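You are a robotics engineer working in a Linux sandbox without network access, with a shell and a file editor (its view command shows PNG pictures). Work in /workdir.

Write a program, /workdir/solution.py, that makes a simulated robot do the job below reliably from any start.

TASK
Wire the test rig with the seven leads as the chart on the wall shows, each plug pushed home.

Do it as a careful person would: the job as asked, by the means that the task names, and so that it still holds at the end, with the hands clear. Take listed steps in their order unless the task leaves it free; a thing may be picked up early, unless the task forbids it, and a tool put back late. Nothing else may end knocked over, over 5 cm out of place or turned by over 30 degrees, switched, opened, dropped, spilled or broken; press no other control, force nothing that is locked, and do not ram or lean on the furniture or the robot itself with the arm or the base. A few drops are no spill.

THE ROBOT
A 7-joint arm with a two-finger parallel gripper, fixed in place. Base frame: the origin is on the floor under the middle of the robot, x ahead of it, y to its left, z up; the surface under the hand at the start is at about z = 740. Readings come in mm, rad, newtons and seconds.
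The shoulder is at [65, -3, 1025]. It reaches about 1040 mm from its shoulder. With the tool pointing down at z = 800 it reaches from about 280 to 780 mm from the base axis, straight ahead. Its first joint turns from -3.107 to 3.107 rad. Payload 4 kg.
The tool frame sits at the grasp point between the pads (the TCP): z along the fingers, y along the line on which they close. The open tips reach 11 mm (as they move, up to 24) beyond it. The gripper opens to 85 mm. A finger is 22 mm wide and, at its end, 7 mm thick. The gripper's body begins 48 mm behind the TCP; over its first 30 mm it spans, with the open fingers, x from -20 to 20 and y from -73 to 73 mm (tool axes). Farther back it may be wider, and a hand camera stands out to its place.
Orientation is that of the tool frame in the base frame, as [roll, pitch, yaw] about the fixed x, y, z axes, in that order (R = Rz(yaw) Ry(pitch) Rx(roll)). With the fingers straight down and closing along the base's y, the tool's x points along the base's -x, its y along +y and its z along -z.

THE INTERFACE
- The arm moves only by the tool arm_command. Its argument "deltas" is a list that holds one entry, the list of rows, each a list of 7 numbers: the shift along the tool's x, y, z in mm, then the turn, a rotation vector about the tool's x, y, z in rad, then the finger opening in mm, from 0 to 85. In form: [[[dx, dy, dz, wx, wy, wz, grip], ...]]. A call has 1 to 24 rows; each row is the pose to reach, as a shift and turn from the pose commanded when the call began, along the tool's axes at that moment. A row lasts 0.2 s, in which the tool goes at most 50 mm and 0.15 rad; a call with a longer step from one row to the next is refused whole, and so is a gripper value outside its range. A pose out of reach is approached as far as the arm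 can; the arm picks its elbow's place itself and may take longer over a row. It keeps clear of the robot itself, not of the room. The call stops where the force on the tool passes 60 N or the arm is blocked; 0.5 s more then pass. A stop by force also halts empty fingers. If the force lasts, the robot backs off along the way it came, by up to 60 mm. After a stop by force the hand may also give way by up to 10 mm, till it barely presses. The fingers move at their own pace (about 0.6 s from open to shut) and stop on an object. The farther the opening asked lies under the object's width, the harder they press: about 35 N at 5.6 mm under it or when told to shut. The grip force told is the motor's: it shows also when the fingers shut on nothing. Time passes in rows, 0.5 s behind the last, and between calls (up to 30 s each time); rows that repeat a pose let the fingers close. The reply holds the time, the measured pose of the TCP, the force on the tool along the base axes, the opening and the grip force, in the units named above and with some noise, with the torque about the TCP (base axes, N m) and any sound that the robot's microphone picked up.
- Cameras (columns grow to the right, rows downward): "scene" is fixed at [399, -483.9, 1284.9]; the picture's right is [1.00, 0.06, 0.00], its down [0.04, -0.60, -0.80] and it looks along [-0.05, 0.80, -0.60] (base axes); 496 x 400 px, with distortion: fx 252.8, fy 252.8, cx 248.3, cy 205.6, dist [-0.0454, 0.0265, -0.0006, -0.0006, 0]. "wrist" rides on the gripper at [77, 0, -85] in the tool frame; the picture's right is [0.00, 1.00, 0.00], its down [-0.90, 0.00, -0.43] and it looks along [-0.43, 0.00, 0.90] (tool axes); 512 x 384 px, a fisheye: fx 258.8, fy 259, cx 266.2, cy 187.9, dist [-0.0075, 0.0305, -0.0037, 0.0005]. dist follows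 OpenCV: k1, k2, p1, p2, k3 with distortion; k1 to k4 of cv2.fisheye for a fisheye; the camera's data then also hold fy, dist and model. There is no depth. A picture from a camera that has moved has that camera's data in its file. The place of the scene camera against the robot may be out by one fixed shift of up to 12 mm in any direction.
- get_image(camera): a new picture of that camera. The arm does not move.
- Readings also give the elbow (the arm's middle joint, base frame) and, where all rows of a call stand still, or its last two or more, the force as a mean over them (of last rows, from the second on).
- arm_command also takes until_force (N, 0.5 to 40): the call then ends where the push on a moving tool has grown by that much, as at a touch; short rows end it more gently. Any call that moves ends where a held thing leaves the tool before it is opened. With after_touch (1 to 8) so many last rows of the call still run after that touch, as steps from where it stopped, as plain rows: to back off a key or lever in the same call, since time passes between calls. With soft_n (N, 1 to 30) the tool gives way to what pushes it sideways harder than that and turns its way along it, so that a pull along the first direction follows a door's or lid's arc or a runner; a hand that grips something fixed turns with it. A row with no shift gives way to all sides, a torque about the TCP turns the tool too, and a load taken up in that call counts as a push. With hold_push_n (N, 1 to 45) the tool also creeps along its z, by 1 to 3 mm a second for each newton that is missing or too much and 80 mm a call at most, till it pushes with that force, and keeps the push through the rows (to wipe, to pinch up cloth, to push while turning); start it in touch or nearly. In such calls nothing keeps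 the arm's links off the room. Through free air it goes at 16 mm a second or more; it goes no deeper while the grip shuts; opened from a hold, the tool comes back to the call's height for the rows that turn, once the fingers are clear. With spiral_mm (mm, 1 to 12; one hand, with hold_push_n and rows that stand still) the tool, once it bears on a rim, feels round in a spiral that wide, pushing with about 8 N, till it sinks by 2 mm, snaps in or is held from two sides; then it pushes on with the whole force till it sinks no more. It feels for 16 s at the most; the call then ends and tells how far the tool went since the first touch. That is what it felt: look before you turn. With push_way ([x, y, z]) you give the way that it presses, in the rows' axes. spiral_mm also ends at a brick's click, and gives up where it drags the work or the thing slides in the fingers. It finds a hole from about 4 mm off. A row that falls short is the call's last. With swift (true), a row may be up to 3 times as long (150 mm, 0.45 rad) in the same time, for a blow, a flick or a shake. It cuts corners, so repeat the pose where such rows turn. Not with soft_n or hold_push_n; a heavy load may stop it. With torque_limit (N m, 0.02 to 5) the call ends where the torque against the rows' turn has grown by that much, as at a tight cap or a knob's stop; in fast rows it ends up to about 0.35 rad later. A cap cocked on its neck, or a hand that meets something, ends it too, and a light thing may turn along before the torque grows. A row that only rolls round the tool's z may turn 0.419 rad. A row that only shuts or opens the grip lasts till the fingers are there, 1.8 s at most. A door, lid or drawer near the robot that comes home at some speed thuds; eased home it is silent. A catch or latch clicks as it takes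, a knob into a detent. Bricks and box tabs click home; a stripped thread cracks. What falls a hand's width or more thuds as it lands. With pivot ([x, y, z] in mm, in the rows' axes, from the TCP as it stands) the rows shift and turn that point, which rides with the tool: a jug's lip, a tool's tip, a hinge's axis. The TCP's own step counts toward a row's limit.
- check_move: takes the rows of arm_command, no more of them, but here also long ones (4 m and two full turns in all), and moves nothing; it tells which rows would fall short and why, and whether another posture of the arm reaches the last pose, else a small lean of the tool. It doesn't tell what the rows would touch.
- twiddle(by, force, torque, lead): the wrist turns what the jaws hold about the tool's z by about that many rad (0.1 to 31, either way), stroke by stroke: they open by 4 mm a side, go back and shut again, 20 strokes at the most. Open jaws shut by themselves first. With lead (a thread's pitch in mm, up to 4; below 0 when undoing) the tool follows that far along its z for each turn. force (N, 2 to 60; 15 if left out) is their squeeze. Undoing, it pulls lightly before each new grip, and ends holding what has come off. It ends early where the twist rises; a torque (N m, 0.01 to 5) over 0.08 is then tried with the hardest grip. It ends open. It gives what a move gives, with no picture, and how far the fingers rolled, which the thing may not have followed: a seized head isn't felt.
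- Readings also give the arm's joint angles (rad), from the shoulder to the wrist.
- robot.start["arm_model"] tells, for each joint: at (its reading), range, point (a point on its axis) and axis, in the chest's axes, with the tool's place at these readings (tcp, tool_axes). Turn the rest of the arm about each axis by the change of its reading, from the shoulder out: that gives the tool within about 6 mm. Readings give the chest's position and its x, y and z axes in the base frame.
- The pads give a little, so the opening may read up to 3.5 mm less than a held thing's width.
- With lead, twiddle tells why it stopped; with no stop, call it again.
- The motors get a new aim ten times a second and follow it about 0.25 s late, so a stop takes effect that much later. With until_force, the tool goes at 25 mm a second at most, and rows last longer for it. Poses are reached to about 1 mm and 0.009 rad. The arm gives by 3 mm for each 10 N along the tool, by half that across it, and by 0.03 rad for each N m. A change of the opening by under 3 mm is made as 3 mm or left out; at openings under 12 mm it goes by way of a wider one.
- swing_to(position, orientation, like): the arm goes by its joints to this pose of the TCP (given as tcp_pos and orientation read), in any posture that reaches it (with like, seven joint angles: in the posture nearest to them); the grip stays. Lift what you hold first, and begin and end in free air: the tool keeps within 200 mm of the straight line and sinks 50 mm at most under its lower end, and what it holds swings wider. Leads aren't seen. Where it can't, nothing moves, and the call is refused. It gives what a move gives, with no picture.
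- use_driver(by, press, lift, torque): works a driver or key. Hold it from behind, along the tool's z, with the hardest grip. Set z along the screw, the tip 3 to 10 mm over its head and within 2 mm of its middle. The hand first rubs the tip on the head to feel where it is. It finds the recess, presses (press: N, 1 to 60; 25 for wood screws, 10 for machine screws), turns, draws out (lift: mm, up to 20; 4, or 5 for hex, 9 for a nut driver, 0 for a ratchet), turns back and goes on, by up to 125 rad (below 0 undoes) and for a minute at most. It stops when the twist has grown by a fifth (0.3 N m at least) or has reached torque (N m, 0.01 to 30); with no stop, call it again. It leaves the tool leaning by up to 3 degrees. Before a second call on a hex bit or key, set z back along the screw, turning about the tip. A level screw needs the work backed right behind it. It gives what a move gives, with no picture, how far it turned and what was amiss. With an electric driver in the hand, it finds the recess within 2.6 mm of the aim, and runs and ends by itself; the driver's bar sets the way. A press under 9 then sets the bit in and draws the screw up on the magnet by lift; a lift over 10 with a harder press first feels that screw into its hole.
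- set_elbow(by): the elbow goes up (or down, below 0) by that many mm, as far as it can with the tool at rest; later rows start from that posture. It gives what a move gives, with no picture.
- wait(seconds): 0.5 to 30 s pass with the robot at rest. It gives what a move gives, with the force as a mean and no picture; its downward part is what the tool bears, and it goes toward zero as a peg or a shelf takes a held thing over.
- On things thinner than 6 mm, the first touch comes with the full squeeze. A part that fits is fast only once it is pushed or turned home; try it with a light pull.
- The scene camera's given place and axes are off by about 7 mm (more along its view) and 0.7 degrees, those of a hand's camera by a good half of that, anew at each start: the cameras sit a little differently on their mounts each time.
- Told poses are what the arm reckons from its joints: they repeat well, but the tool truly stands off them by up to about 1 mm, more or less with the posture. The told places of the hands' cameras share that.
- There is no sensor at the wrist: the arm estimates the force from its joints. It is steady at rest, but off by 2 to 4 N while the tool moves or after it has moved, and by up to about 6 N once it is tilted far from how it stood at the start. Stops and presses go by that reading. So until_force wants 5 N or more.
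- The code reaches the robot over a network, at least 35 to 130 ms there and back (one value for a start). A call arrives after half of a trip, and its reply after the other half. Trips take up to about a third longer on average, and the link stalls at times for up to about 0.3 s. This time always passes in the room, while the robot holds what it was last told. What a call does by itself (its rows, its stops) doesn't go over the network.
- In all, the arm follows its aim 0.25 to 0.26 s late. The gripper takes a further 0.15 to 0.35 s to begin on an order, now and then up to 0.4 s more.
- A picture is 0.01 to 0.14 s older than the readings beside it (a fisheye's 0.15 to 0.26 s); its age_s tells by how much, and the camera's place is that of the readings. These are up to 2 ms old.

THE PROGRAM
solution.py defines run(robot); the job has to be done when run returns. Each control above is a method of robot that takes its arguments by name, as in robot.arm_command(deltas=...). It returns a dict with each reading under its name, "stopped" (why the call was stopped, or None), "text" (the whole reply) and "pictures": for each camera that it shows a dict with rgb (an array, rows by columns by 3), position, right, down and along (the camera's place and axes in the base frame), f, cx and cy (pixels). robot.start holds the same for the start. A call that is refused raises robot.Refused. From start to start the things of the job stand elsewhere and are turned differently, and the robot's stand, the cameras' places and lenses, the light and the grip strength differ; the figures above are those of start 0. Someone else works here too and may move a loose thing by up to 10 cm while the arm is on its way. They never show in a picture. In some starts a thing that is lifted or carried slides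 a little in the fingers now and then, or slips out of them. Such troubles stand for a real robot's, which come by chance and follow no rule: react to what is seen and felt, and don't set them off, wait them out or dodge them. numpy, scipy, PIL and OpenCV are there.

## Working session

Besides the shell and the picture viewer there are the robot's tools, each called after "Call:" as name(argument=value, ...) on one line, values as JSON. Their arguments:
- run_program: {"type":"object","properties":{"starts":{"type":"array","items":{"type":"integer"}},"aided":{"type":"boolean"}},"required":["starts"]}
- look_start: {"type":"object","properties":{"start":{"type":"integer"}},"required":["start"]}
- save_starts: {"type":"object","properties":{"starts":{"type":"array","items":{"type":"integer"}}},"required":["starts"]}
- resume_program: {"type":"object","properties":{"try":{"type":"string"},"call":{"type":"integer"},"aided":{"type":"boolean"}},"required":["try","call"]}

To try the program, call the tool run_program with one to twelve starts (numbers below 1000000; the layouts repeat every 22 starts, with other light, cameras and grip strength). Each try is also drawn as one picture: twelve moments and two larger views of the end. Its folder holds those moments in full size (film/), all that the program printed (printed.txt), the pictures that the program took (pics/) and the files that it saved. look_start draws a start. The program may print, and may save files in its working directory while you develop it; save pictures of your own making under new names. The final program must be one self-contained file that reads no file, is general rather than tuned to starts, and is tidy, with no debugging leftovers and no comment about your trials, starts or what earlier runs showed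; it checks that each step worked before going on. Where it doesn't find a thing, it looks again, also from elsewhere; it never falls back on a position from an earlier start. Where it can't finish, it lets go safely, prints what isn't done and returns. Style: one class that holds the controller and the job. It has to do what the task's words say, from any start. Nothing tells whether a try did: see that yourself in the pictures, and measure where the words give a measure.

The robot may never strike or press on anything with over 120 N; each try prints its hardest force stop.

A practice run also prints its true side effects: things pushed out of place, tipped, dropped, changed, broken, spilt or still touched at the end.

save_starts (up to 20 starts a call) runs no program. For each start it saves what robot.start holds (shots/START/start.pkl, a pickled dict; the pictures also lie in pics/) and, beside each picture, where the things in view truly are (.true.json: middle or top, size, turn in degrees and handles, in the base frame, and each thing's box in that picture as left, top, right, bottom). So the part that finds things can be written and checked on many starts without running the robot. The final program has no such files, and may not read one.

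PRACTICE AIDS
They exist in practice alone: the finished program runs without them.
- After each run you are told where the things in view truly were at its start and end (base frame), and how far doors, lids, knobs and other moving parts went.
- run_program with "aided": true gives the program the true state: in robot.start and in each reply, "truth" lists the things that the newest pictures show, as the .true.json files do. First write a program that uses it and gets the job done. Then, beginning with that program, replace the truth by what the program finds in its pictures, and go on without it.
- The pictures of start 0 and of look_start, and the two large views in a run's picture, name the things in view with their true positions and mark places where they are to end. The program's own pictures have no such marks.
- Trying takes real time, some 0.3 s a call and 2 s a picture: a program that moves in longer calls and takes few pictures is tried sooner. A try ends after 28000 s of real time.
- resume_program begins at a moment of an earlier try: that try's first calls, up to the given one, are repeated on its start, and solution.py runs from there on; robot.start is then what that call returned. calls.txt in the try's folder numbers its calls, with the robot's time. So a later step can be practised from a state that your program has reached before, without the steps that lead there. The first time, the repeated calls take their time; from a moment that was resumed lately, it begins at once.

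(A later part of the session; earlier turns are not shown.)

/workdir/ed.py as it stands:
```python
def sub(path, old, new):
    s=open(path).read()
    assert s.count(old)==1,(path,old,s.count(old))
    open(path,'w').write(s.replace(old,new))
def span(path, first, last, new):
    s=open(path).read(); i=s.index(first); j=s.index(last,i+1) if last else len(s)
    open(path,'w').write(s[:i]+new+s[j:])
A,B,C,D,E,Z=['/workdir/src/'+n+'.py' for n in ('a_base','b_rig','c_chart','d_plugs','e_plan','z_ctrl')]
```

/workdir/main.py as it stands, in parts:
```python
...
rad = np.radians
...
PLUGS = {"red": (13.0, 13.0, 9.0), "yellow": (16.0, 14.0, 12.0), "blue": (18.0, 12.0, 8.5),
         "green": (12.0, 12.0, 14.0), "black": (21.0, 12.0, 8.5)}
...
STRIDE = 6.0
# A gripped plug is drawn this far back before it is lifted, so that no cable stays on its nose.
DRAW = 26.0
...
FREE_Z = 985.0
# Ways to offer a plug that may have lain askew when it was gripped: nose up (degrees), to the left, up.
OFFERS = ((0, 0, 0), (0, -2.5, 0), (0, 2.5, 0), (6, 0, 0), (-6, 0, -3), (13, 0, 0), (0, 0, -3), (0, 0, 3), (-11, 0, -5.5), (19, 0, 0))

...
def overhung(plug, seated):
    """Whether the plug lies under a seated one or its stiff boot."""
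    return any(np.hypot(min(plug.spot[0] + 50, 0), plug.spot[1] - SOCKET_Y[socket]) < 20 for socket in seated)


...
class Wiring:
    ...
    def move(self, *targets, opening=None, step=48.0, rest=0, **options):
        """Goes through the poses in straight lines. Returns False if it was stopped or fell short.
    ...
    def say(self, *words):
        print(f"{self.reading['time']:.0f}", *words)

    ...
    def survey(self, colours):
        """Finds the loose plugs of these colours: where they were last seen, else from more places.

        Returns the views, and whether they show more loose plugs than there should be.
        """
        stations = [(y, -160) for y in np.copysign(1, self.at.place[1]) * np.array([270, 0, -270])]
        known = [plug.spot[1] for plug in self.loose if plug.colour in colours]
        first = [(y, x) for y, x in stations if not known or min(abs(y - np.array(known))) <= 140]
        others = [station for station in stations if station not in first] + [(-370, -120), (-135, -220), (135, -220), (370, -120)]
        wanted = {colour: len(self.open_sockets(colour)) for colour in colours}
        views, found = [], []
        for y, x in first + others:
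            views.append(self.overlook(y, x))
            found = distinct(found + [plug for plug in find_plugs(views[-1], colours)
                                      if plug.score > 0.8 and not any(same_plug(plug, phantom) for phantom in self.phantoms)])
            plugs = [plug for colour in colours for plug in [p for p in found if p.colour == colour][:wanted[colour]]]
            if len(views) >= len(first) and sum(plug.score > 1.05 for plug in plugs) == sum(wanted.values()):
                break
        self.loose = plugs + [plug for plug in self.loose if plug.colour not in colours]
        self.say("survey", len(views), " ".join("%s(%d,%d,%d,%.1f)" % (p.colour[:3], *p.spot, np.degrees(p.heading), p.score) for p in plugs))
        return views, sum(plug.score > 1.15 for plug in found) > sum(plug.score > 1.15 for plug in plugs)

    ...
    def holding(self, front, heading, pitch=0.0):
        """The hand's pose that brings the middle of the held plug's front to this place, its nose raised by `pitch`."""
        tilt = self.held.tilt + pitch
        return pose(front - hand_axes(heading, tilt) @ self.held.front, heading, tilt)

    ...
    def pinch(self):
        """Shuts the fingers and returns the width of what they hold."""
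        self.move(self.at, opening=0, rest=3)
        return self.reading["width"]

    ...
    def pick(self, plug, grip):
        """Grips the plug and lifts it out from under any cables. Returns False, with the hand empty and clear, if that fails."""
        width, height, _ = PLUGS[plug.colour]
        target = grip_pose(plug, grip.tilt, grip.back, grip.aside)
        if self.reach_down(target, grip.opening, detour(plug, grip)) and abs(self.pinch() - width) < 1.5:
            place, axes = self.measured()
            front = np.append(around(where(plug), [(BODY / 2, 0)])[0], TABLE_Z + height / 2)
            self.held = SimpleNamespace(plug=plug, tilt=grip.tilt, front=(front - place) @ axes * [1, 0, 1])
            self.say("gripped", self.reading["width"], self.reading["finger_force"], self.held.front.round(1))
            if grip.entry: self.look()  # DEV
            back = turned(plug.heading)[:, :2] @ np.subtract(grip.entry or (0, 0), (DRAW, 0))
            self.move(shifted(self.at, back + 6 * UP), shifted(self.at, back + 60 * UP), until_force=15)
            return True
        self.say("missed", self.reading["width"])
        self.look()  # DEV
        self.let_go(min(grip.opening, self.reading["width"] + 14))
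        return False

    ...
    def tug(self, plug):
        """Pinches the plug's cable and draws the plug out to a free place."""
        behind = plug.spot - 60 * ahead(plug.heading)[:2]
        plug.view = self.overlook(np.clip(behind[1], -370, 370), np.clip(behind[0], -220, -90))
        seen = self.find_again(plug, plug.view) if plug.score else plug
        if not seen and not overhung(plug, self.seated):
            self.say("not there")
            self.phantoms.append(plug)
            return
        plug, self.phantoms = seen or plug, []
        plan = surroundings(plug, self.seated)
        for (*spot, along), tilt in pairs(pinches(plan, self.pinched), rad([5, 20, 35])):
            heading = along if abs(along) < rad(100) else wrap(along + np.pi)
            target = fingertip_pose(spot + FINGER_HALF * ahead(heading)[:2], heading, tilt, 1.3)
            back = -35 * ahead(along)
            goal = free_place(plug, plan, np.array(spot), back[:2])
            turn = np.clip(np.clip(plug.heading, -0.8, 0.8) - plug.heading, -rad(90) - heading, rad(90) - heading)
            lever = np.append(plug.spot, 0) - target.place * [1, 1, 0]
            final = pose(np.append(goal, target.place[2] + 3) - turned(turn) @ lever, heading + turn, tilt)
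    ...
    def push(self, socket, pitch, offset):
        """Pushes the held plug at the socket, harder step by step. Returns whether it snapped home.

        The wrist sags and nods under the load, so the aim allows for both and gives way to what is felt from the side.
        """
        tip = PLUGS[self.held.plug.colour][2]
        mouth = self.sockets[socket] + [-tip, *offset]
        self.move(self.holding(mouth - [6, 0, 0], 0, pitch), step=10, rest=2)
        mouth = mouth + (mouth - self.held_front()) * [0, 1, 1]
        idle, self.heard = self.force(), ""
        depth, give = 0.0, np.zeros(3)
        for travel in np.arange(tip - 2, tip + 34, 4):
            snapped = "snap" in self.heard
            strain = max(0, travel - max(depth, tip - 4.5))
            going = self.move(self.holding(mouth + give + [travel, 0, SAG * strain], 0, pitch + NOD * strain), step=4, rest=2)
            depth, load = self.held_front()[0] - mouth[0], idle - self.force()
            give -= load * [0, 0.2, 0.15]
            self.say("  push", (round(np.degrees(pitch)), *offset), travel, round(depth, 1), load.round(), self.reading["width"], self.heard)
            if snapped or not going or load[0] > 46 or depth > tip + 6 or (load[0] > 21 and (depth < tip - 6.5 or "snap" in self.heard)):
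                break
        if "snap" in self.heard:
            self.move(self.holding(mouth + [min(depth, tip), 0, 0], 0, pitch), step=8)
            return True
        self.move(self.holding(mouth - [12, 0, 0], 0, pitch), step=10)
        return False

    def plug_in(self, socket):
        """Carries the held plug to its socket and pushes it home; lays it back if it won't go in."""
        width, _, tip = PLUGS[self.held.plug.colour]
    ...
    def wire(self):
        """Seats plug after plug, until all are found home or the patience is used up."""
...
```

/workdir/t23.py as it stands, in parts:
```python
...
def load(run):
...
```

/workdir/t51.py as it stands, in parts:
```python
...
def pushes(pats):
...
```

View /workdir/v/a.png

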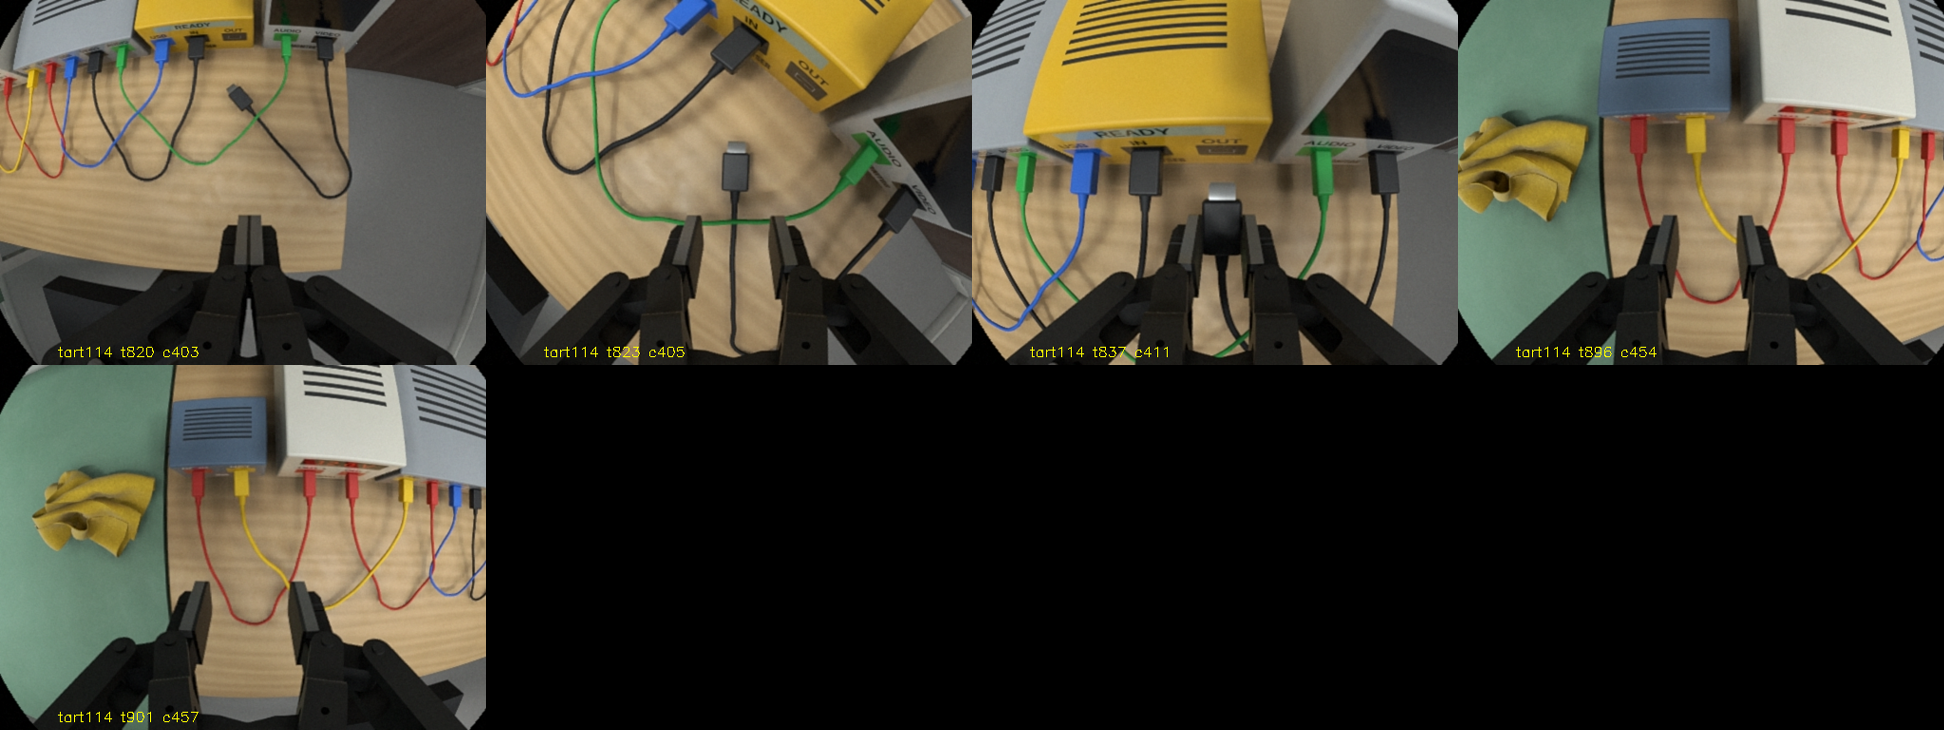

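```bash
cd /workdir && python3 - <<'EOF'
from t51 import *
P=pushes(['016*','018*','020*'])
for a,b in ((5.6,14),(5.8,15),(6,15),(6,14)):
    bad=[]; mx=[]
    for p in P:
        tip=PLUGS[p['col']][2]
        stop=next((s for s in p['s'] if not s[5] and s[1]<min(tip-a,0.4*(s[2]-b))),None)
        if p['ok'] and stop: bad.append((p['run'][-3:],p['col'][:3],stop[1:3]))
        if not p['ok'] and p['s'][0][1]<2 and tip<10: mx.append(stop[2] if stop else 99)
    print(a,b,'false give-ups',bad,'force at give-up',np.percentile(mx,[0,50,90,100]))
ok=[p for p in P if p['ok']]
print(len(ok),'depth-tip at the last step before snap',np.percentile([[s for s in p['s'] if not s[5]][-1][1]-PLUGS[p['col']][2] for p in ok],[0,50,99,100]),'at snap',np.percentile([[s for s in p['s'] if s[5]][0][1]-PLUGS[p['col']][2] for p in ok],[0,50,99,100]))
EOF
grep -h gripped runs/01[68]*/say.txt runs/020*/say.txt | cut -d' ' -f3 | sort -n | uniq -c | tr '\n' ' '
```

```text
5.6 14 false give-ups [('t19', 'blu', (2.2, 20.0)), ('114', 'blu', (-1.4, 14.0))] force at give-up [11. 15. 21. 99.]
5.8 15 false give-ups [('114', 'blu', (-1.4, 14.0))] force at give-up [13. 19. 21. 99.]
6 15 false give-ups [('114', 'blu', (-1.4, 14.0))] force at give-up [13. 19. 21. 99.]
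6 14 false give-ups [('t19', 'blu', (2.2, 20.0)), ('114', 'blu', (-1.4, 14.0))] force at give-up [11. 15. 21. 99.]
393 depth-tip at the last step before snap [-9.8   -4.3   -1.376 -0.7  ] at snap [-4.8 -0.6  0.9  1.6]
     10 11.9      36 12.0       6 12.1       4 12.2       1 12.5      19 12.7      33 12.8      10 12.9       3 13.0      11 13.1      28 13.2       8 13.3       4 15.8      10 15.9      28 16.0      14 16.1      11 17.9      34 18.0       8 18.1       3 18.2      10 20.7      35 20.8       9 20.9      17 21.1      40 21.2       8 21.3       1 22.1       6 22.3 
```

```bash
cd /workdir && cat > e7.py <<'EOF'
from ed import *
sub(A,'''# Ways to offer a plug that may have lain askew when it was gripped: nose up (degrees), to the left, up.
OFFERS = ((0, 0, 0), (0, -2.5, 0), (0, 2.5, 0), (6, 0, 0), (-6, 0, -3), (13, 0, 0), (0, 0, -3), (0, 0, 3), (-11, 0, -5.5), (19, 0, 0))''',
'''# Ways to offer a plug that may sit askew in the fingers: nose up (degrees), to the left, up.
OFFERS = ((0, 0, 0), (0, -2.5, 0), (0, 2.5, 0), (-6, 0, -3), (0, 0, -3), (6, 0, 0), (-11, 0, -5.5), (13, 0, 0), (0, 0, 3), (19, 0, 0))''')
sub(Z,'''        The wrist sags and nods under the load, so the aim allows for both and gives way to what is felt from the side.
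''','''        The wrist sags and nods under the load, so the aim allows for both and gives way to what is felt from the side.
        A tip that stays outside isn't pushed hard: the plug would turn in the fingers and kink its cable.
''')
sub(Z,"np.arange(tip - 2, tip + 34, 4)","np.arange(6.5, tip + 34, 4)")
sub(Z,'''            if snapped or not going or load[0] > 46 or depth > tip + 6 or (load[0] > 21 and (depth < tip - 6.5 or "snap" in self.heard)):
                break
''','''            on_course = min(tip - 5.8, 0.4 * (load[0] - 14.5)) < depth < tip + 2
            if snapped or not going or not on_course or load[0] > (21 if "snap" in self.heard else 46):
                break
''')
sub(Z,'''        self.move(self.holding(mouth - [12, 0, 0], 0, pitch), step=10)
        return False
''','''        self.move(self.holding(mouth - [12, 0, 0], 0, pitch), step=10)
        if depth > tip + 2:
            raise RuntimeError("a plug gave way in the fingers")
        return False
''')
s=open(Z).read(); assert s.count("abs(self.pinch() - width) < 1.5")==2
open(Z,'w').write(s.replace("abs(self.pinch() - width) < 1.5:","abs(self.pinch() - width) < 0.9:"))
sub(Z,'''        if not seen and not overhung(plug, self.seated):
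            self.say("not there")
            self.phantoms.append(plug)
            return
        plug, self.phantoms = seen or plug, []
''','''        self.phantoms = [] if seen else [*self.phantoms, plug]
        if not seen: self.say("not there")  # DEV
        if not seen and plug.score < SURE:
            return
        plug = seen or plug
''')
sub(Z,"plug.score > 1.05 for","plug.score > SURE for")
sub(A,'''# A gripped plug is drawn''','''# From this score on, a sighting of a plug is trusted.
SURE = 1.05
# A gripped plug is drawn''')
EOF
python3 e7.py; cat > a1.txt <<'EOF'
w.held = SimpleNamespace(plug=SimpleNamespace(colour="black", spot=np.array([-101.5, -338.9]), heading=rad(16)), tilt=rad(35), front=np.array([11.2, 0, 34.7]))
w.plug_in(13)
w.wire()
EOF
python3 build.py resume runs/020_start116 286 act a1.txt
```

```text
[0, 1, 2, 3, 4, 5, 6, 7, 9, 10]
```

Call:
resume_program(try="020_start116", call=286, aided=true)

```text
start 116: the program crashed; ended at 659 s after 38 calls; force stops 0; side effects: rig video lead6 b is still touched; picture: runs/021_start116/film.png
truly, at the start (base frame, mm): red power lead middle [184.0, 428.0, 743.0]; red power plug middle [230.0, 534.0, 746.0], turned -36.0 degrees; red power plug middle [269.0, 506.0, 746.0], turned -36.0 degrees; yellow network lead middle [285.0, 328.0, 744.0]; yellow network plug middle [296.0, 445.0, 747.0], turned -15.0 degrees; yellow network plug middle [341.0, 431.0, 747.0], turned -18.0 degrees; red power lead middle [331.0, 279.0, 743.0]; red power plug middle [399.0, 373.0, 746.0], turned -41.0 degrees; red power plug middle [428.0, 339.0, 746.0], turned -48.0 degrees; blue usb lead middle [398.0, 222.0, 743.0]; blue usb plug middle [491.0, 289.0, 746.0], turned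 -67.0 degrees; blue usb plug middle [511.0, 245.0, 746.0], turned -67.0 degrees; black video lead middle [498.0, 128.0, 743.0]; black video plug middle [572.0, 217.0, 746.0], turned -52.0 degrees; black video plug middle [602.0, 179.0, 746.0], turned -52.0 degrees; green audio lead middle [547.0, -41.0, 742.0]
truly, at the end (base frame, mm): red power lead middle [263.0, 460.0, 761.0]; red power plug middle [295.0, 581.0, 780.0], turned -45.0 degrees; red power plug middle [385.0, 491.0, 780.0], turned -45.0 degrees; yellow network lead middle [335.0, 401.0, 766.0]; yellow network plug middle [331.0, 547.0, 780.0], turned -44.0 degrees; yellow network plug middle [480.0, 398.0, 780.0], turned -46.0 degrees; red power lead middle [391.0, 332.0, 760.0]; red power plug middle [423.0, 454.0, 779.0], turned -45.0 degrees; red power plug middle [512.0, 364.0, 780.0], turned -45.0 degrees; blue usb lead middle [528.0, 198.0, 763.0]; blue usb plug middle [546.0, 330.0, 780.0], turned -45.0 degrees; blue usb plug middle [659.0, 217.0, 780.0], turned -46.0 degrees; black video lead middle [562.0, 164.0, 762.0]; black video plug middle [581.0, 295.0, 780.0], turned -45.0 degrees; black video plug middle [693.0, 183.0, 780.0], turned -45.0 degrees; green audio lead middle [547.0, -41.0, 742.0]

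Traceback (most recent call last):
  File "solution.py", line 1389, in run
    w.plug_in(13)
    ~~~~~~~~~^^^^
  File "solution.py", line 1220, in plug_in
    if self.push(socket, rad(degrees), offset):
       ~~~~~~~~~^^^^^^^^^^^^^^^^^^^^^^^^^^^^^^
  File "solution.py", line 1205, in push
    raise RuntimeError("a plug gave way in the fingers")
RuntimeError: a plug gave way in the fingers
```

```bash
cd /workdir && cat runs/021_start116/say.txt | tail -60; ls runs | tail -20; wc -l src/*
```

```text
609   push (0, 0, 0) 6.5 -0.4 [ 9. -1.  0.] 20.7 
610   push (0, 0, 0) 10.5 -0.1 [12. -1. -1.] 20.7 
611   push (0, 0, 0) 14.5 0.0 [18. -5. -1.] 20.7 
616   push (0, -2.5, 0) 6.5 -0.3 [ 8. -3. -0.] 20.7 
617   push (0, -2.5, 0) 10.5 -0.2 [13. -5. -1.] 20.7 
618   push (0, -2.5, 0) 14.5 -0.0 [18. -4. -1.] 20.7 
623   push (0, 2.5, 0) 6.5 0.2 [10. -1. -2.] 20.7 
624   push (0, 2.5, 0) 10.5 0.3 [14. -1. -3.] 20.7 
626   push (0, 2.5, 0) 14.5 0.4 [20. -4. -0.] 20.7 
630   push (0, 0, -3) 6.5 0.0 [11. -2.  0.] 20.7 
631   push (0, 0, -3) 10.5 0.0 [17. -3. -0.] 20.7 
637   push (6, 0, 0) 6.5 0.9 [ 8. -2. -3.] 20.7 
638   push (6, 0, 0) 10.5 0.9 [12. -4. -3.] 20.7 
640   push (6, 0, 0) 14.5 1.1 [16. -5. -1.] 20.7 
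641   push (6, 0, 0) 18.5 1.9 [22. -3.  0.] 20.7 
646   push (13, 0, 0) 6.5 3.0 [ 5.  0. -0.] 20.7 
647   push (13, 0, 0) 10.5 3.1 [11. -3.  0.] 20.7 
649   push (13, 0, 0) 14.5 3.1 [16. -5.  0.] 20.7 
650   push (13, 0, 0) 18.5 3.4 [22. -4.  1.] 20.7 
652   push (13, 0, 0) 22.5 4.0 [26. -4.  2.] 21.2 
653   push (13, 0, 0) 26.5 5.2 [29. -7.  2.] 21.2 
654   push (13, 0, 0) 30.5 7.5 [30. -4.  4.] 21.2 
656   push (13, 0, 0) 34.5 10.3 [32. -3.  6.] 21.2 
657   push (13, 0, 0) 38.5 11.9 [34. -3.  5.] 21.2 
018_start32
018_start35
018_start36
018_start37
018_start45
018_start48
019_start36
020_start110
020_start111
020_start112
020_start113
020_start114
020_start115
020_start116
020_start117
020_start118
020_start119
020_start120
020_start121
021_start116
  237 src/a_base.py
  109 src/b_rig.py
   50 src/c_chart.py
  222 src/d_plugs.py
  159 src/e_plan.py
  572 src/z_ctrl.py
 1349 total
```

```bash
cd /workdir && cat src/z_ctrl.py
```

```text
class Wiring:
    """The controller and the job."""

    def __init__(self, robot):
        self.robot = robot
        self.reading = robot.start
        self.origin, self.frame = np.zeros(3), np.eye(3)
        self.mount_error = np.zeros(6)
        self.opening = 85.0
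        self.heard = ""
        self.at = None
        self.aim_place, self.aim_axes = self.measured()
        self.adrift = False
        self.sockets, self.links = None, []
        self.seated = set()
        self.loose = []
        self.phantoms = []
        self.pinched = []
        self.expected = {}
        self.held = None
        self.tries = np.zeros(len(SOCKET_Y))
        self.balked = set()

    # ------------------------------------------------------------ moving and looking

    def measured(self):
        """Place and axes of the tool in the working frame."""
        axes = Rotation.from_euler("xyz", self.reading["orientation"]).as_matrix()
        return (np.array(self.reading["tcp_pos"]) - self.origin) @ self.frame, self.frame.T @ axes

    def force(self):
        return np.array(self.reading.get("mean force", self.reading["contact_force"])) @ self.frame

    def set_frame(self, origin, heading):
        """Moves the working frame to this origin and heading, both given in the present one."""
        axes = turned(heading)
        self.origin, self.frame = self.origin + self.frame @ origin, self.frame @ axes
        self.aim_place, self.aim_axes = (self.aim_place - origin) @ axes, axes.T @ self.aim_axes
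        self.at = pose(self.aim_place, wrap(self.at.heading - heading), self.at.tilt)

    def in_base(self, target):
        return self.origin + self.frame @ target.place, self.frame @ hand_axes(target.heading, target.tilt)

    def possible(self, targets, opening):
        """Whether the arm reaches all these poses, with room for the hand."""
        for target in targets:
            place, axes = self.in_base(target)
            reach = np.linalg.norm(place - WRIST_BEHIND * axes[:, 2] - SHOULDER)
            if not 255 < reach < 715 or abs(target.heading) > rad(105) or clearance(target, opening, self.seated) < 2.5:
                return False
        return True

    def swing(self, target):
        """Goes by the joints to a pose in free air, with the elbow up and the wrist untwisted."""
        place, axes = self.in_base(target)
        self.reading = self.robot.swing_to(position=place.tolist(), like=posture(place, axes).tolist(),
                                           orientation=Rotation.from_matrix(axes).as_euler("xyz").tolist())
        self.at, self.aim_place, self.aim_axes = target, target.place, hand_axes(target.heading, target.tilt)
        self.adrift = False

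    def move(self, *targets, opening=None, step=48.0, rest=0, **options):
        """Goes through the poses in straight lines. Returns False if it was stopped or fell short.

        If there are rows of rest at the end, the fingers move only then.
        """
        path = [point for start, end in zip((self.at, *targets), targets) for point in between(start, end, step)]
        openings = [self.opening if opening is None or rest else opening] * len(path)
        self.opening = self.opening if opening is None else opening
        path = list(zip(path, openings)) + [(path[-1], self.opening)] * rest
        for first in range(0, len(path), 24):
            part = path[first:first + 24]
            rows = [[*(point.place - self.aim_place) @ self.aim_axes,
                     *Rotation.from_matrix(self.aim_axes.T @ hand_axes(point.heading, point.tilt)).as_rotvec(),
                     width] for point, width in part]
            self.reading = self.robot.arm_command(deltas=[np.array(rows).tolist()], **options)
            self.heard += "".join(line for line in self.reading["text"].split("\n") if line.startswith("heard"))
            if self.reading["stopped"] or "out of reach" in self.reading["text"]:
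                self.resync()
                self.say("halted", self.at.place.round(), self.reading["stopped"], [l for l in self.reading["text"].split("\n") if "reach" in l])
                return False
            self.at = part[-1][0]
            self.aim_place, self.aim_axes = self.at.place, hand_axes(self.at.heading, self.at.tilt)
        return True

    def resync(self):
        """Takes the measured pose for the commanded one after a stop. That is true to a few mm, until the next swing."""
        self.aim_place, self.aim_axes = self.measured()
        self.adrift = True
        self.at = pose(self.aim_place, np.arctan2(self.aim_axes[0, 1], -self.aim_axes[1, 1]),
                       np.arctan2(self.aim_axes[2, 0], -self.aim_axes[2, 2]))

    def route(self, target, opening=0):
        """Poses that lead to a pose through free air, by a way that keeps the hand off the devices."""
        back = [[shifted(end, [min(0, x - end.place[0]), 0, 0]) for end in (self.at, target)] for x in (-110, -170)]
        over = [shifted(end, max(0, 960 - end.place[2]) * UP) for end in (self.at, target)]
        for stops in ([], *back, over):
            points = [point for start, end in zip((self.at, *stops), (*stops, target)) for point in between(start, end, 20)]
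            gaps = [clearance(point, max(self.opening, opening)) for point in (self.at, *points)]
            if min(gaps) >= min(12, gaps[0] - 0.5, gaps[-1] - 0.5):
                break
        return [*stops, target]

    def travel(self, target, opening=None, **options):
        if not self.move(*self.route(target, opening or 0), opening=opening, **options):
            raise RuntimeError(self.reading["stopped"] or "a pose was out of reach")

    def view_of(self, picture):
        left, _, right = np.linalg.svd(np.column_stack([picture["right"], picture["down"], picture["along"]]))
        tcp, tool = self.measured()
        view = SimpleNamespace(
            rgb=picture["rgb"], focal=np.array([picture["f"], picture["fy"]]), dist=list(picture["dist"]),
            centre=np.array([picture["cx"], picture["cy"]]), tcp=tcp, tool=tool, opening=self.reading["width"],
            told_place=(np.array(picture["position"]) - self.origin) @ self.frame, told_axes=self.frame.T @ left @ right)
        mount(view, self.mount_error)
        view.clear = unhidden(view, self.seated)
        return view

    def look(self, target=None, opening=None):
        """Goes to the pose, if any, comes to rest and takes a picture with the hand's camera."""
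        if target:
            self.travel(target, opening, rest=2)
        return self.view_of(self.robot.get_image(camera="wrist")["pictures"]["wrist"])

    def overlook(self, y, x=-160.0):
        """Takes a picture from high above the table. There a swing untwists the arm and sets its aim right, if need be."""
        targets = [camera_pose([x + shift, y, 1085], 0, rad(20)) for shift in (0, -40, 40, -80)]
        target = next((target for target in targets if self.possible([target], 0)), targets[0])
        arrived = self.move(*self.route(target), opening=0, rest=2)
        if not arrived and (self.at.place[2] < 940 or "force" in str(self.reading["stopped"])):
            raise RuntimeError("the way up was barred")
        twist = self.reading["joint angles"] - posture(*self.in_base(target))
        if self.adrift or max(abs(twist[[0, 2]]).max() / 2, abs(twist[4:]).max()) > 0.6:
            for shift in ([0, 0, 0], [60, 0, 80], [0, 120, 40], [0, -120, 40]):
                with suppress(self.robot.Refused):
                    self.swing(shifted(target, shift))
                    self.move(target, rest=1)
                    break
        return self.look()

    def say(self, *words):
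        print(f"{self.reading['time']:.0f}", *words)

    # ------------------------------------------------------------ getting to know the rig

    def find_rig(self):
        """Finds the rig, measures its sockets and calibrates the hand's camera on them."""
        middle = search_rig(self.view_of(self.reading["pictures"]["wrist"]))[1]
        towards = np.arctan2(middle[1], middle[0])
        for azimuth in (towards, towards + 0.4, towards - 0.4, 0.0, 0.8, -0.8, 1.6, -1.6):
            self.origin, self.frame = np.zeros(3), np.eye(3)
            self.swing(camera_pose(430 * ahead(azimuth) + 1110 * UP, azimuth, rad(25)))
            heading, middle, score = search_rig(self.look())
            if score < 3:
                continue
            self.set_frame(middle - SOCKET_Z * UP, heading)
            views = []
            for y in (290, 100, -100, -290):
                views.append(self.overlook(y))
                views += [self.look(camera_pose([0, y, 965] - 125 * ahead(yaw), yaw, rad(30))) for yaw in rad([28, -28])]
            rig = fit_rig(views)
            self.say("rig", rig.mount_error[:3].round(1), rig.seen, round(rig.misfit, 2))
            if (rig.seen > 1).sum() >= 11 and rig.misfit < 0.8:
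                self.set_frame(rig.origin, rig.heading)
                self.mount_error, self.sockets = rig.mount_error, rig.sockets
                return
            self.overlook(0)
        raise RuntimeError("the rig was not found")

    def find_links(self):
        """Reads from the chart which sockets belong together."""
        self.overlook(0)
        for x, y, z in ((-30, 0, 1150), (-10, 60, 1180), (-10, -60, 1180), (10, 0, 1150)):
            self.links = read_chart(self.look(camera_pose([x, y, z], 0, rad(68))))
            if self.links:
                return
        raise RuntimeError("the chart could not be read")

    # ------------------------------------------------------------ choosing what to do next

    def partner(self, socket):
        return next(sum(link) - socket for link in self.links if socket in link)

    def open_sockets(self, colour):
        return [k for k, own in enumerate(SOCKET_COLOURS) if own == colour and k not in self.seated]

    def survey(self, colours):
        """Finds the loose plugs of these colours: where they were last seen, else from more places.

        Returns the views, and whether they show more loose plugs than there should be.
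        """
        stations = [(y, -160) for y in np.copysign(1, self.at.place[1]) * np.array([270, 0, -270])]
        known = [plug.spot[1] for plug in self.loose if plug.colour in colours]
        first = [(y, x) for y, x in stations if not known or min(abs(y - np.array(known))) <= 140]
        others = [station for station in stations if station not in first] + [(-370, -120), (-135, -220), (135, -220), (370, -120)]
        wanted = {colour: len(self.open_sockets(colour)) for colour in colours}
        views, found = [], []
        for y, x in first + others:
            views.append(self.overlook(y, x))
            found = distinct(found + [plug for plug in find_plugs(views[-1], colours)
                                      if plug.score > 0.8 and not any(same_plug(plug, phantom) for phantom in self.phantoms)])
            plugs = [plug for colour in colours for plug in [p for p in found if p.colour == colour][:wanted[colour]]]
            if len(views) >= len(first) and sum(plug.score > SURE for plug in plugs) == sum(wanted.values()):
                break
        self.loose = plugs + [plug for plug in self.loose if plug.colour not in colours]
        self.say("survey", len(views), " ".join("%s(%d,%d,%d,%.1f)" % (p.colour[:3], *p.spot, np.degrees(p.heading), p.score) for p in plugs))
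        return views, sum(plug.score > 1.15 for plug in found) > sum(plug.score > 1.15 for plug in plugs)

    def ends(self, colour):
        """The loose plugs of a colour, the sockets that wait for a begun lead, and where all those leads' ends are."""
        plugs = [plug for plug in self.loose if plug.colour == colour]
        begun = [k for k in self.open_sockets(colour) if self.partner(k) in self.seated]
        return plugs, begun, [where(plug) for plug in plugs] + [np.array([-BODY / 2, SOCKET_Y[self.partner(k)], 0]) for k in begun]

    def leads(self, views, colour):
        """The unfinished leads of a colour, each as a list of its loose ends: a plug and the socket for it.

        Which ends belong together is told by their cables, and by where the plugs lay before.
        """
        plugs, begun, ends = self.ends(colour)
        free = self.open_sockets(colour)
        if len(plugs) < len(free):
            return []
        costs = join_costs(cable_evidence(views, colour, bool(begun)), ends) if len(ends) > 2 else np.zeros((2, 2))
        options = []
        for joined in pairings(list(range(len(ends)))):
            if any(i >= len(plugs) for i, _ in joined):
                continue
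            leads = [[(plugs[i], begun[j - len(plugs)])] for i, j in joined if j >= len(plugs)]
            whole = sorted(([plugs[i], plugs[j]] for i, j in joined if j < len(plugs)), key=lambda lead: -lead[0].spot[1] - lead[1].spot[1])
            for (first, second), link in zip(whole, [link for link in self.links if set(link) <= set(free)]):
                left = ahead(first.heading + np.pi / 2) + ahead(second.heading + np.pi / 2)
                leads.append(list(zip((first, second) if (first.spot - second.spot) @ left[:2] > 0 else (second, first), link)))
            strayed = sum(min(np.linalg.norm(plug.spot - self.expected.get(socket, plug.spot)), 100) for lead in leads for plug, socket in lead)
            options.append((sum(costs[pair] for pair in joined) + 0.15 * strayed, leads))
        self.say("pairs", colour, sorted(round(min(999, cost)) for cost, _ in options))
        leads = min(options, key=lambda option: option[0])[1]
        self.expected.update((socket, plug.spot) for lead in leads for plug, socket in lead)
        return leads

    def hidden_plug(self, views, colour):
        """Where a plug that no view shows should be, going by the cable that leads to no other end; or None."""
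        ends = self.ends(colour)[2]
        if not ends:
            return None
        plan = cable_evidence(views, colour, True)
        route = trace(plan, ends[join_costs(plan, ends).min(1).argmax()], [], 0.8 * CABLE)[-1][1]
        heading = np.arctan2(*(route[-1] - route[-3])[::-1])
        return SimpleNamespace(colour=colour, spot=route[-1] + 24 * ahead(heading)[:2], heading=heading, score=0.0)

    def next_end(self):
        """The plug and socket to do next. A begun lead is finished first, unless it keeps giving trouble."""
        free = [k for k in range(len(SOCKET_Y)) if k not in self.seated]
        begun = [k for k in free if self.partner(k) in self.seated and self.tries[k] < 6]
        colours = [colour for colour in COLOURS if any(SOCKET_COLOURS[k] == colour for k in begun or free)]
        views, surplus = self.survey(colours)
        if surplus and not self.inspect():
            return self.next_end()
        leads = [lead for colour in colours for lead in self.leads(views, colour)]
        if not leads:
            self.tries[begun] += 2
            self.phantoms = []
            guess = self.hidden_plug(views, colours[0])
< truncated lines 263-309 >
...rget):
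        """Moves the empty hand by feel. A cable that clings to the fingers is given slack, so that it slides off them."""
        start = self.at
        for limit, side in ((8, 1), (8, -1), (12, 1), (12, -1), (20, 0), (35, 0)):
            if self.move(target, until_force=limit) or not self.reading["stopped"]:
                return
            self.look()  # DEV
            way = start.place - self.at.place
            slack = shifted(self.at, way * min(1, 40 / (np.linalg.norm(way) + 1e-9)))
            forward = np.clip(-90 - slack.place[0], 0, 45) * ahead(0)
            place = np.maximum(slack.place + forward + 15 * side * ahead(slack.heading + np.pi / 2), [-np.inf, -np.inf, 785])
            options = [pose(place, slack.heading, tilt) for tilt in (rad(-5), slack.tilt)]
            loose = next((option for option in options if self.possible([option], self.opening)), None)
            self.move(loose or slack, until_force=limit + 5)
            target = shifted(target, forward) if loose else target
            self.say("shed", self.at.place.round(), round(np.degrees(self.at.tilt)), self.force().round())

    def let_go(self, opening):
        """Opens the fingers and takes them beyond the reach of the leads. Returns a view from on the way."""
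        self.move(self.at, opening=opening, rest=3)
        self.held = None
        self.slip_away(drawn_back(self.at, 75))
        view = self.look()
        x, y, z = self.at.place
        self.slip_away(pose([np.clip(x - 70, -200, -140), y, max(z, FREE_Z)], self.at.heading, min(self.at.tilt, rad(20))))
        return view

    def pick(self, plug, grip):
        """Grips the plug and lifts it out from under any cables. Returns False, with the hand empty and clear, if that fails."""
        width, height, _ = PLUGS[plug.colour]
        target = grip_pose(plug, grip.tilt, grip.back, grip.aside)
        if self.reach_down(target, grip.opening, detour(plug, grip)) and abs(self.pinch() - width) < 0.9:
            place, axes = self.measured()
            front = np.append(around(where(plug), [(BODY / 2, 0)])[0], TABLE_Z + height / 2)
            self.held = SimpleNamespace(plug=plug, tilt=grip.tilt, front=(front - place) @ axes * [1, 0, 1])
            self.say("gripped", self.reading["width"], self.reading["finger_force"], self.held.front.round(1))
            if grip.entry: self.look()  # DEV
            back = turned(plug.heading)[:, :2] @ np.subtract(grip.entry or (0, 0), (DRAW, 0))
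            self.move(shifted(self.at, back + 6 * UP), shifted(self.at, back + 60 * UP), until_force=15)
            return True
        self.say("missed", self.reading["width"])
        self.look()  # DEV
        self.let_go(min(grip.opening, self.reading["width"] + 14))
        return False

    def put_back(self):
        """Lays the held plug down where it came from."""
        plug = self.held.plug
        width, height, _ = PLUGS[plug.colour]
        front = np.append(around(where(plug), [(BODY / 2 - DRAW, 0)])[0], TABLE_Z + height / 2 + 0.5)
        target = self.holding(front, plug.heading)
        if self.at.place[0] > -75:
            self.move(shifted(self.at, [-25, 0, 20]), until_force=20)
        self.move(*self.route(shifted(target, 60 * UP)), until_force=20)
        self.move(shifted(self.at, (target.place[2] - self.at.place[2]) * UP), until_force=6)
        self.let_go(width + 10)

    def tug(self, plug):
        """Pinches the plug's cable and draws the plug out to a free place."""
        behind = plug.spot - 60 * ahead(plug.heading)[:2]
        plug.view = self.overlook(np.clip(behind[1], -370, 370), np.clip(behind[0], -220, -90))
        seen = self.find_again(plug, plug.view) if plug.score else plug
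        self.phantoms = [] if seen else [*self.phantoms, plug]
        if not seen: self.say("not there")  # DEV
        if not seen and plug.score < SURE:
            return
        plug = seen or plug
        plan = surroundings(plug, self.seated)
        for (*spot, along), tilt in pairs(pinches(plan, self.pinched), rad([5, 20, 35])):
            heading = along if abs(along) < rad(100) else wrap(along + np.pi)
            target = fingertip_pose(spot + FINGER_HALF * ahead(heading)[:2], heading, tilt, 1.3)
            back = -35 * ahead(along)
            goal = free_place(plug, plan, np.array(spot), back[:2])
            turn = np.clip(np.clip(plug.heading, -0.8, 0.8) - plug.heading, -rad(90) - heading, rad(90) - heading)
            lever = np.append(plug.spot, 0) - target.place * [1, 1, 0]
            final = pose(np.append(goal, target.place[2] + 3) - turned(turn) @ lever, heading + turn, tilt)
            if self.possible([drawn_back(end, distance) for end in (target, final) for distance in (0, 25, 75)], 18):
                break
        else:
            raise RuntimeError(f"there is no way to get at a {plug.colour} plug")
        self.say("tug", plug.spot.round(), "pinch", np.round([*spot, np.degrees(along), np.degrees(tilt)]), "goal", goal.round())
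        self.pinched.append(spot)
        self.travel(drawn_back(target, 75), 16, rest=1)
        self.look()  # DEV
        if self.reach_down(target, 16) and 0.3 < self.pinch() < 9:
            self.say("pinched", self.reading["width"])
            if not self.move(shifted(target, back + 4 * UP), shifted(target, back + 20 * UP), shifted(final, 17 * UP), until_force=10):
                slack = (target.place - self.at.place) * [1, 1, 0]
                self.move(shifted(self.at, slack * min(1, 25 / (np.linalg.norm(slack) + 1e-9))), step=20)
            self.move(shifted(self.at, (final.place[2] - self.at.place[2]) * UP), until_force=8)
        self.let_go(18)

    def push(self, socket, pitch, offset):
        """Pushes the held plug at the socket, harder step by step. Returns whether it snapped home.

        The wrist sags and nods under the load, so the aim allows for both and gives way to what is felt from the side.
        A tip that stays outside isn't pushed hard: the plug would turn in the fingers and kink its cable.
        """
        tip = PLUGS[self.held.plug.colour][2]
        mouth = self.sockets[socket] + [-tip, *offset]
        self.move(self.holding(mouth - [6, 0, 0], 0, pitch), step=10, rest=2)
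        mouth = mouth + (mouth - self.held_front()) * [0, 1, 1]
        idle, self.heard = self.force(), ""
        depth, give = 0.0, np.zeros(3)
        for travel in np.arange(6.5, tip + 34, 4):
            snapped = "snap" in self.heard
            strain = max(0, travel - max(depth, tip - 4.5))
            going = self.move(self.holding(mouth + give + [travel, 0, SAG * strain], 0, pitch + NOD * strain), step=4, rest=2)
            depth, load = self.held_front()[0] - mouth[0], idle - self.force()
            give -= load * [0, 0.2, 0.15]
            self.say("  push", (round(np.degrees(pitch)), *offset), travel, round(depth, 1), load.round(), self.reading["width"], self.heard)
            on_course = min(tip - 5.8, 0.4 * (load[0] - 14.5)) < depth < tip + 2
            if snapped or not going or not on_course or load[0] > (21 if "snap" in self.heard else 46):
                break
        if "snap" in self.heard:
            self.move(self.holding(mouth + [min(depth, tip), 0, 0], 0, pitch), step=8)
            return True
        self.move(self.holding(mouth - [12, 0, 0], 0, pitch), step=10)
        if depth > tip + 2:
            raise RuntimeError("a plug gave way in the fingers")
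        return False

    def plug_in(self, socket):
        """Carries the held plug to its socket and pushes it home; lays it back if it won't go in."""
        width, _, tip = PLUGS[self.held.plug.colour]
        before = self.holding(self.sockets[socket] + [-tip - 25, 0, 20], 0)
        arrived = self.move(*self.route(before), until_force=min(15 + 5 * self.tries[socket], 35))
        self.look()  # DEV
        for degrees, *offset in OFFERS if arrived else ():
            if self.reading["width"] < width - 2:
                raise RuntimeError("a plug slipped out of the fingers")
            home = self.holding(self.sockets[socket] + [0, *offset], 0, rad(degrees))
            if degrees and not self.possible([home, drawn_back(home, 75)], width + 10):
                continue
            if self.push(socket, rad(degrees), offset):
                self.seated.add(socket)
                self.loose = [other for other in self.loose if not same_plug(other, self.held.plug)]
                self.phantoms, self.pinched = [], []
                self.check(self.let_go(width + 10), [socket], 3.5)
                return
        self.balked ^= {socket}
        self.put_back()

    def homes(self, socket):
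        """The poses, from upright to flat, in which the hand has room to hold a plug that is home in this socket."""
        plug = SimpleNamespace(spot=self.sockets[socket, :2] - [BODY / 2, 0], heading=0.0)
        homes = [shifted(grip_pose(plug, tilt), (SOCKET_Z - TABLE_Z - 6) * UP) for tilt in rad([15, 25, 35, 45])]
        opening = PLUGS[SOCKET_COLOURS[socket]][0] + 10
        return [home for home in homes if self.possible([shifted(home, [2, 0, 0]), drawn_back(home, 75)], opening)]

    def grip_for(self, plug, socket):
        """The best grip for which the hand has room, or None. A flat hand pushes best, an upright one needs least room."""
        plan = surroundings(plug, self.seated)
        liked = rad(45 if socket in self.balked else 35)
        options = [grip for home in self.homes(socket) for grip in grips(plug, home.tilt, plan)]
        for grip in sorted(options, key=lambda grip: grip.cost + abs(grip.tilt - liked) + 0.4 * np.isclose(grip.tilt, rad(25))):
            target = grip_pose(plug, grip.tilt, grip.back, grip.aside)
            lifted, first = shifted(target, 30 * UP - DRAW * ahead(plug.heading)), detour(plug, grip)[:1]
            way = [drawn_back(end, distance) for end in first or [target] for distance in (0, 15, 30, 55)]
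            if self.possible([target, lifted], grip.opening) and self.possible(way, 0 if first else grip.opening):
                return grip
        return None

    def serve(self, plug, socket):
        """Brings a plug to its socket, or else draws it to where it is easier to take."""
        opening = PLUGS[plug.colour][0] + 14
        stations = [drawn_back(grip_pose(plug, tilt), 70) for tilt in rad([20, 35, 45])]
        station = next((station for station in stations if self.possible([station], opening)), None)
        self.say("== socket", socket, plug.colour, "tilt", station and round(np.degrees(station.tilt)))
        within_reach = station and (self.tries[socket] > 2 or not overhung(plug, self.seated))
        seen = within_reach and self.find_again(plug, self.look(station, opening))
        grip = seen and self.grip_for(seen, socket)
        if seen: self.say("plug", seen.spot.round(1), round(np.degrees(seen.heading)), grip and [round(float(v), 2) for k, v in vars(grip).items() if k != 'entry'])  # DEV
        if grip and grip.entry: self.say('entry', grip.entry)  # DEV
        if grip and grip.blocked < 1.2 + 0.6 * self.tries[socket] and self.pick(seen, grip):
            self.plug_in(socket)
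        else:
            self.tug(seen or plug)

    # ------------------------------------------------------------ checking the work

    def press(self, socket, out):
        """Feels for a plug that stands `out` from its socket and presses it home. Returns a view of it; None if it isn't there."""
        width, _, tip = PLUGS[SOCKET_COLOURS[socket]]
        target = shifted(self.homes(socket)[0], [-np.clip(out, 0, tip) if np.isfinite(out) else 0, 0, 0])
        self.travel(drawn_back(target, 75), width + 14, rest=1)
        there = self.reach_down(target, width + 14) and abs(self.pinch() - width) < 1.5
        if there:
            self.move(shifted(self.at, (tip + 25) * np.array([1, 0, SAG])), until_force=22)
        view = self.let_go(width + 10)
        return view if there else None

    def check(self, view, sockets, tolerance=2.0):
        """Sees from above that these plugs are home. Presses those that stand out and strikes off those that are gone."""
        for socket in sockets:
            own = view
            for _ in range(2):
                out = standoff(own, self.sockets[socket], SOCKET_COLOURS[socket])
                self.say("out", socket, round(out, 1))
                if -3.5 < out < tolerance:
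                    break
                own = self.press(socket, out)
                if not own:
                    self.seated.discard(socket)
                    break

    def inspect(self):
        """Checks all plugs that were seated. Returns whether they still are."""
        before = sorted(self.seated)
        stations = np.copysign(1, self.at.place[1]) * steps(320, -320, -128) - 15
        for y in stations:
            sockets = [socket for socket in before if stations[abs(stations - SOCKET_Y[socket]).argmin()] == y]
            if sockets:
                self.check(self.look(camera_pose([-35, y, 990], 0, rad(20))), sockets)
        return len(self.seated) == len(before)

    # ------------------------------------------------------------ the job

    def recover(self):
        """Lays down what the hand holds, if anything, and draws it up and away."""
        if self.held and self.reading["width"] > 8:
            self.put_back()
        elif self.at.place[2] < 930:
            self.let_go(np.clip(self.reading["width"] + 10, 20, 85))
        self.held = None
        self.move(shifted(self.at, [min(0, -150 - self.at.place[0]), 0, max(0, 980 - self.at.place[2])]), step=30)

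    def wire(self):
        """Seats plug after plug, until all are found home or the patience is used up."""
        shaken = False
        for _ in range(70):
            try:
                if shaken:
                    shaken = False
                    self.inspect()
                elif len(self.seated) < len(SOCKET_Y):
                    plug, socket = self.next_end()
                    try:
                        self.serve(plug, socket)
                    finally:
                        self.tries[socket] += 1
                elif self.inspect():
                    break
            except (RuntimeError, self.robot.Refused) as error:
                print(f"Setback: {error}")
                shaken = True
                self.recover()
        self.recover()

    def work(self):
        try:
            self.find_rig()
            self.find_links()
            self.wire()
            for y in np.copysign(1, self.at.place[1]) * np.array([270, 0, -270]):  # DEV
                self.overlook(y)  # DEV
        except (RuntimeError, self.robot.Refused) as error:
            print(f"Stopped: {error}")
        undone = [name for socket, name in enumerate(SOCKET_NAMES) if socket not in self.seated]
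        print(f"Not plugged in: {', '.join(undone)}" if undone else "All seven leads are plugged in.")


def run(robot):
    Wiring(robot).work()
```

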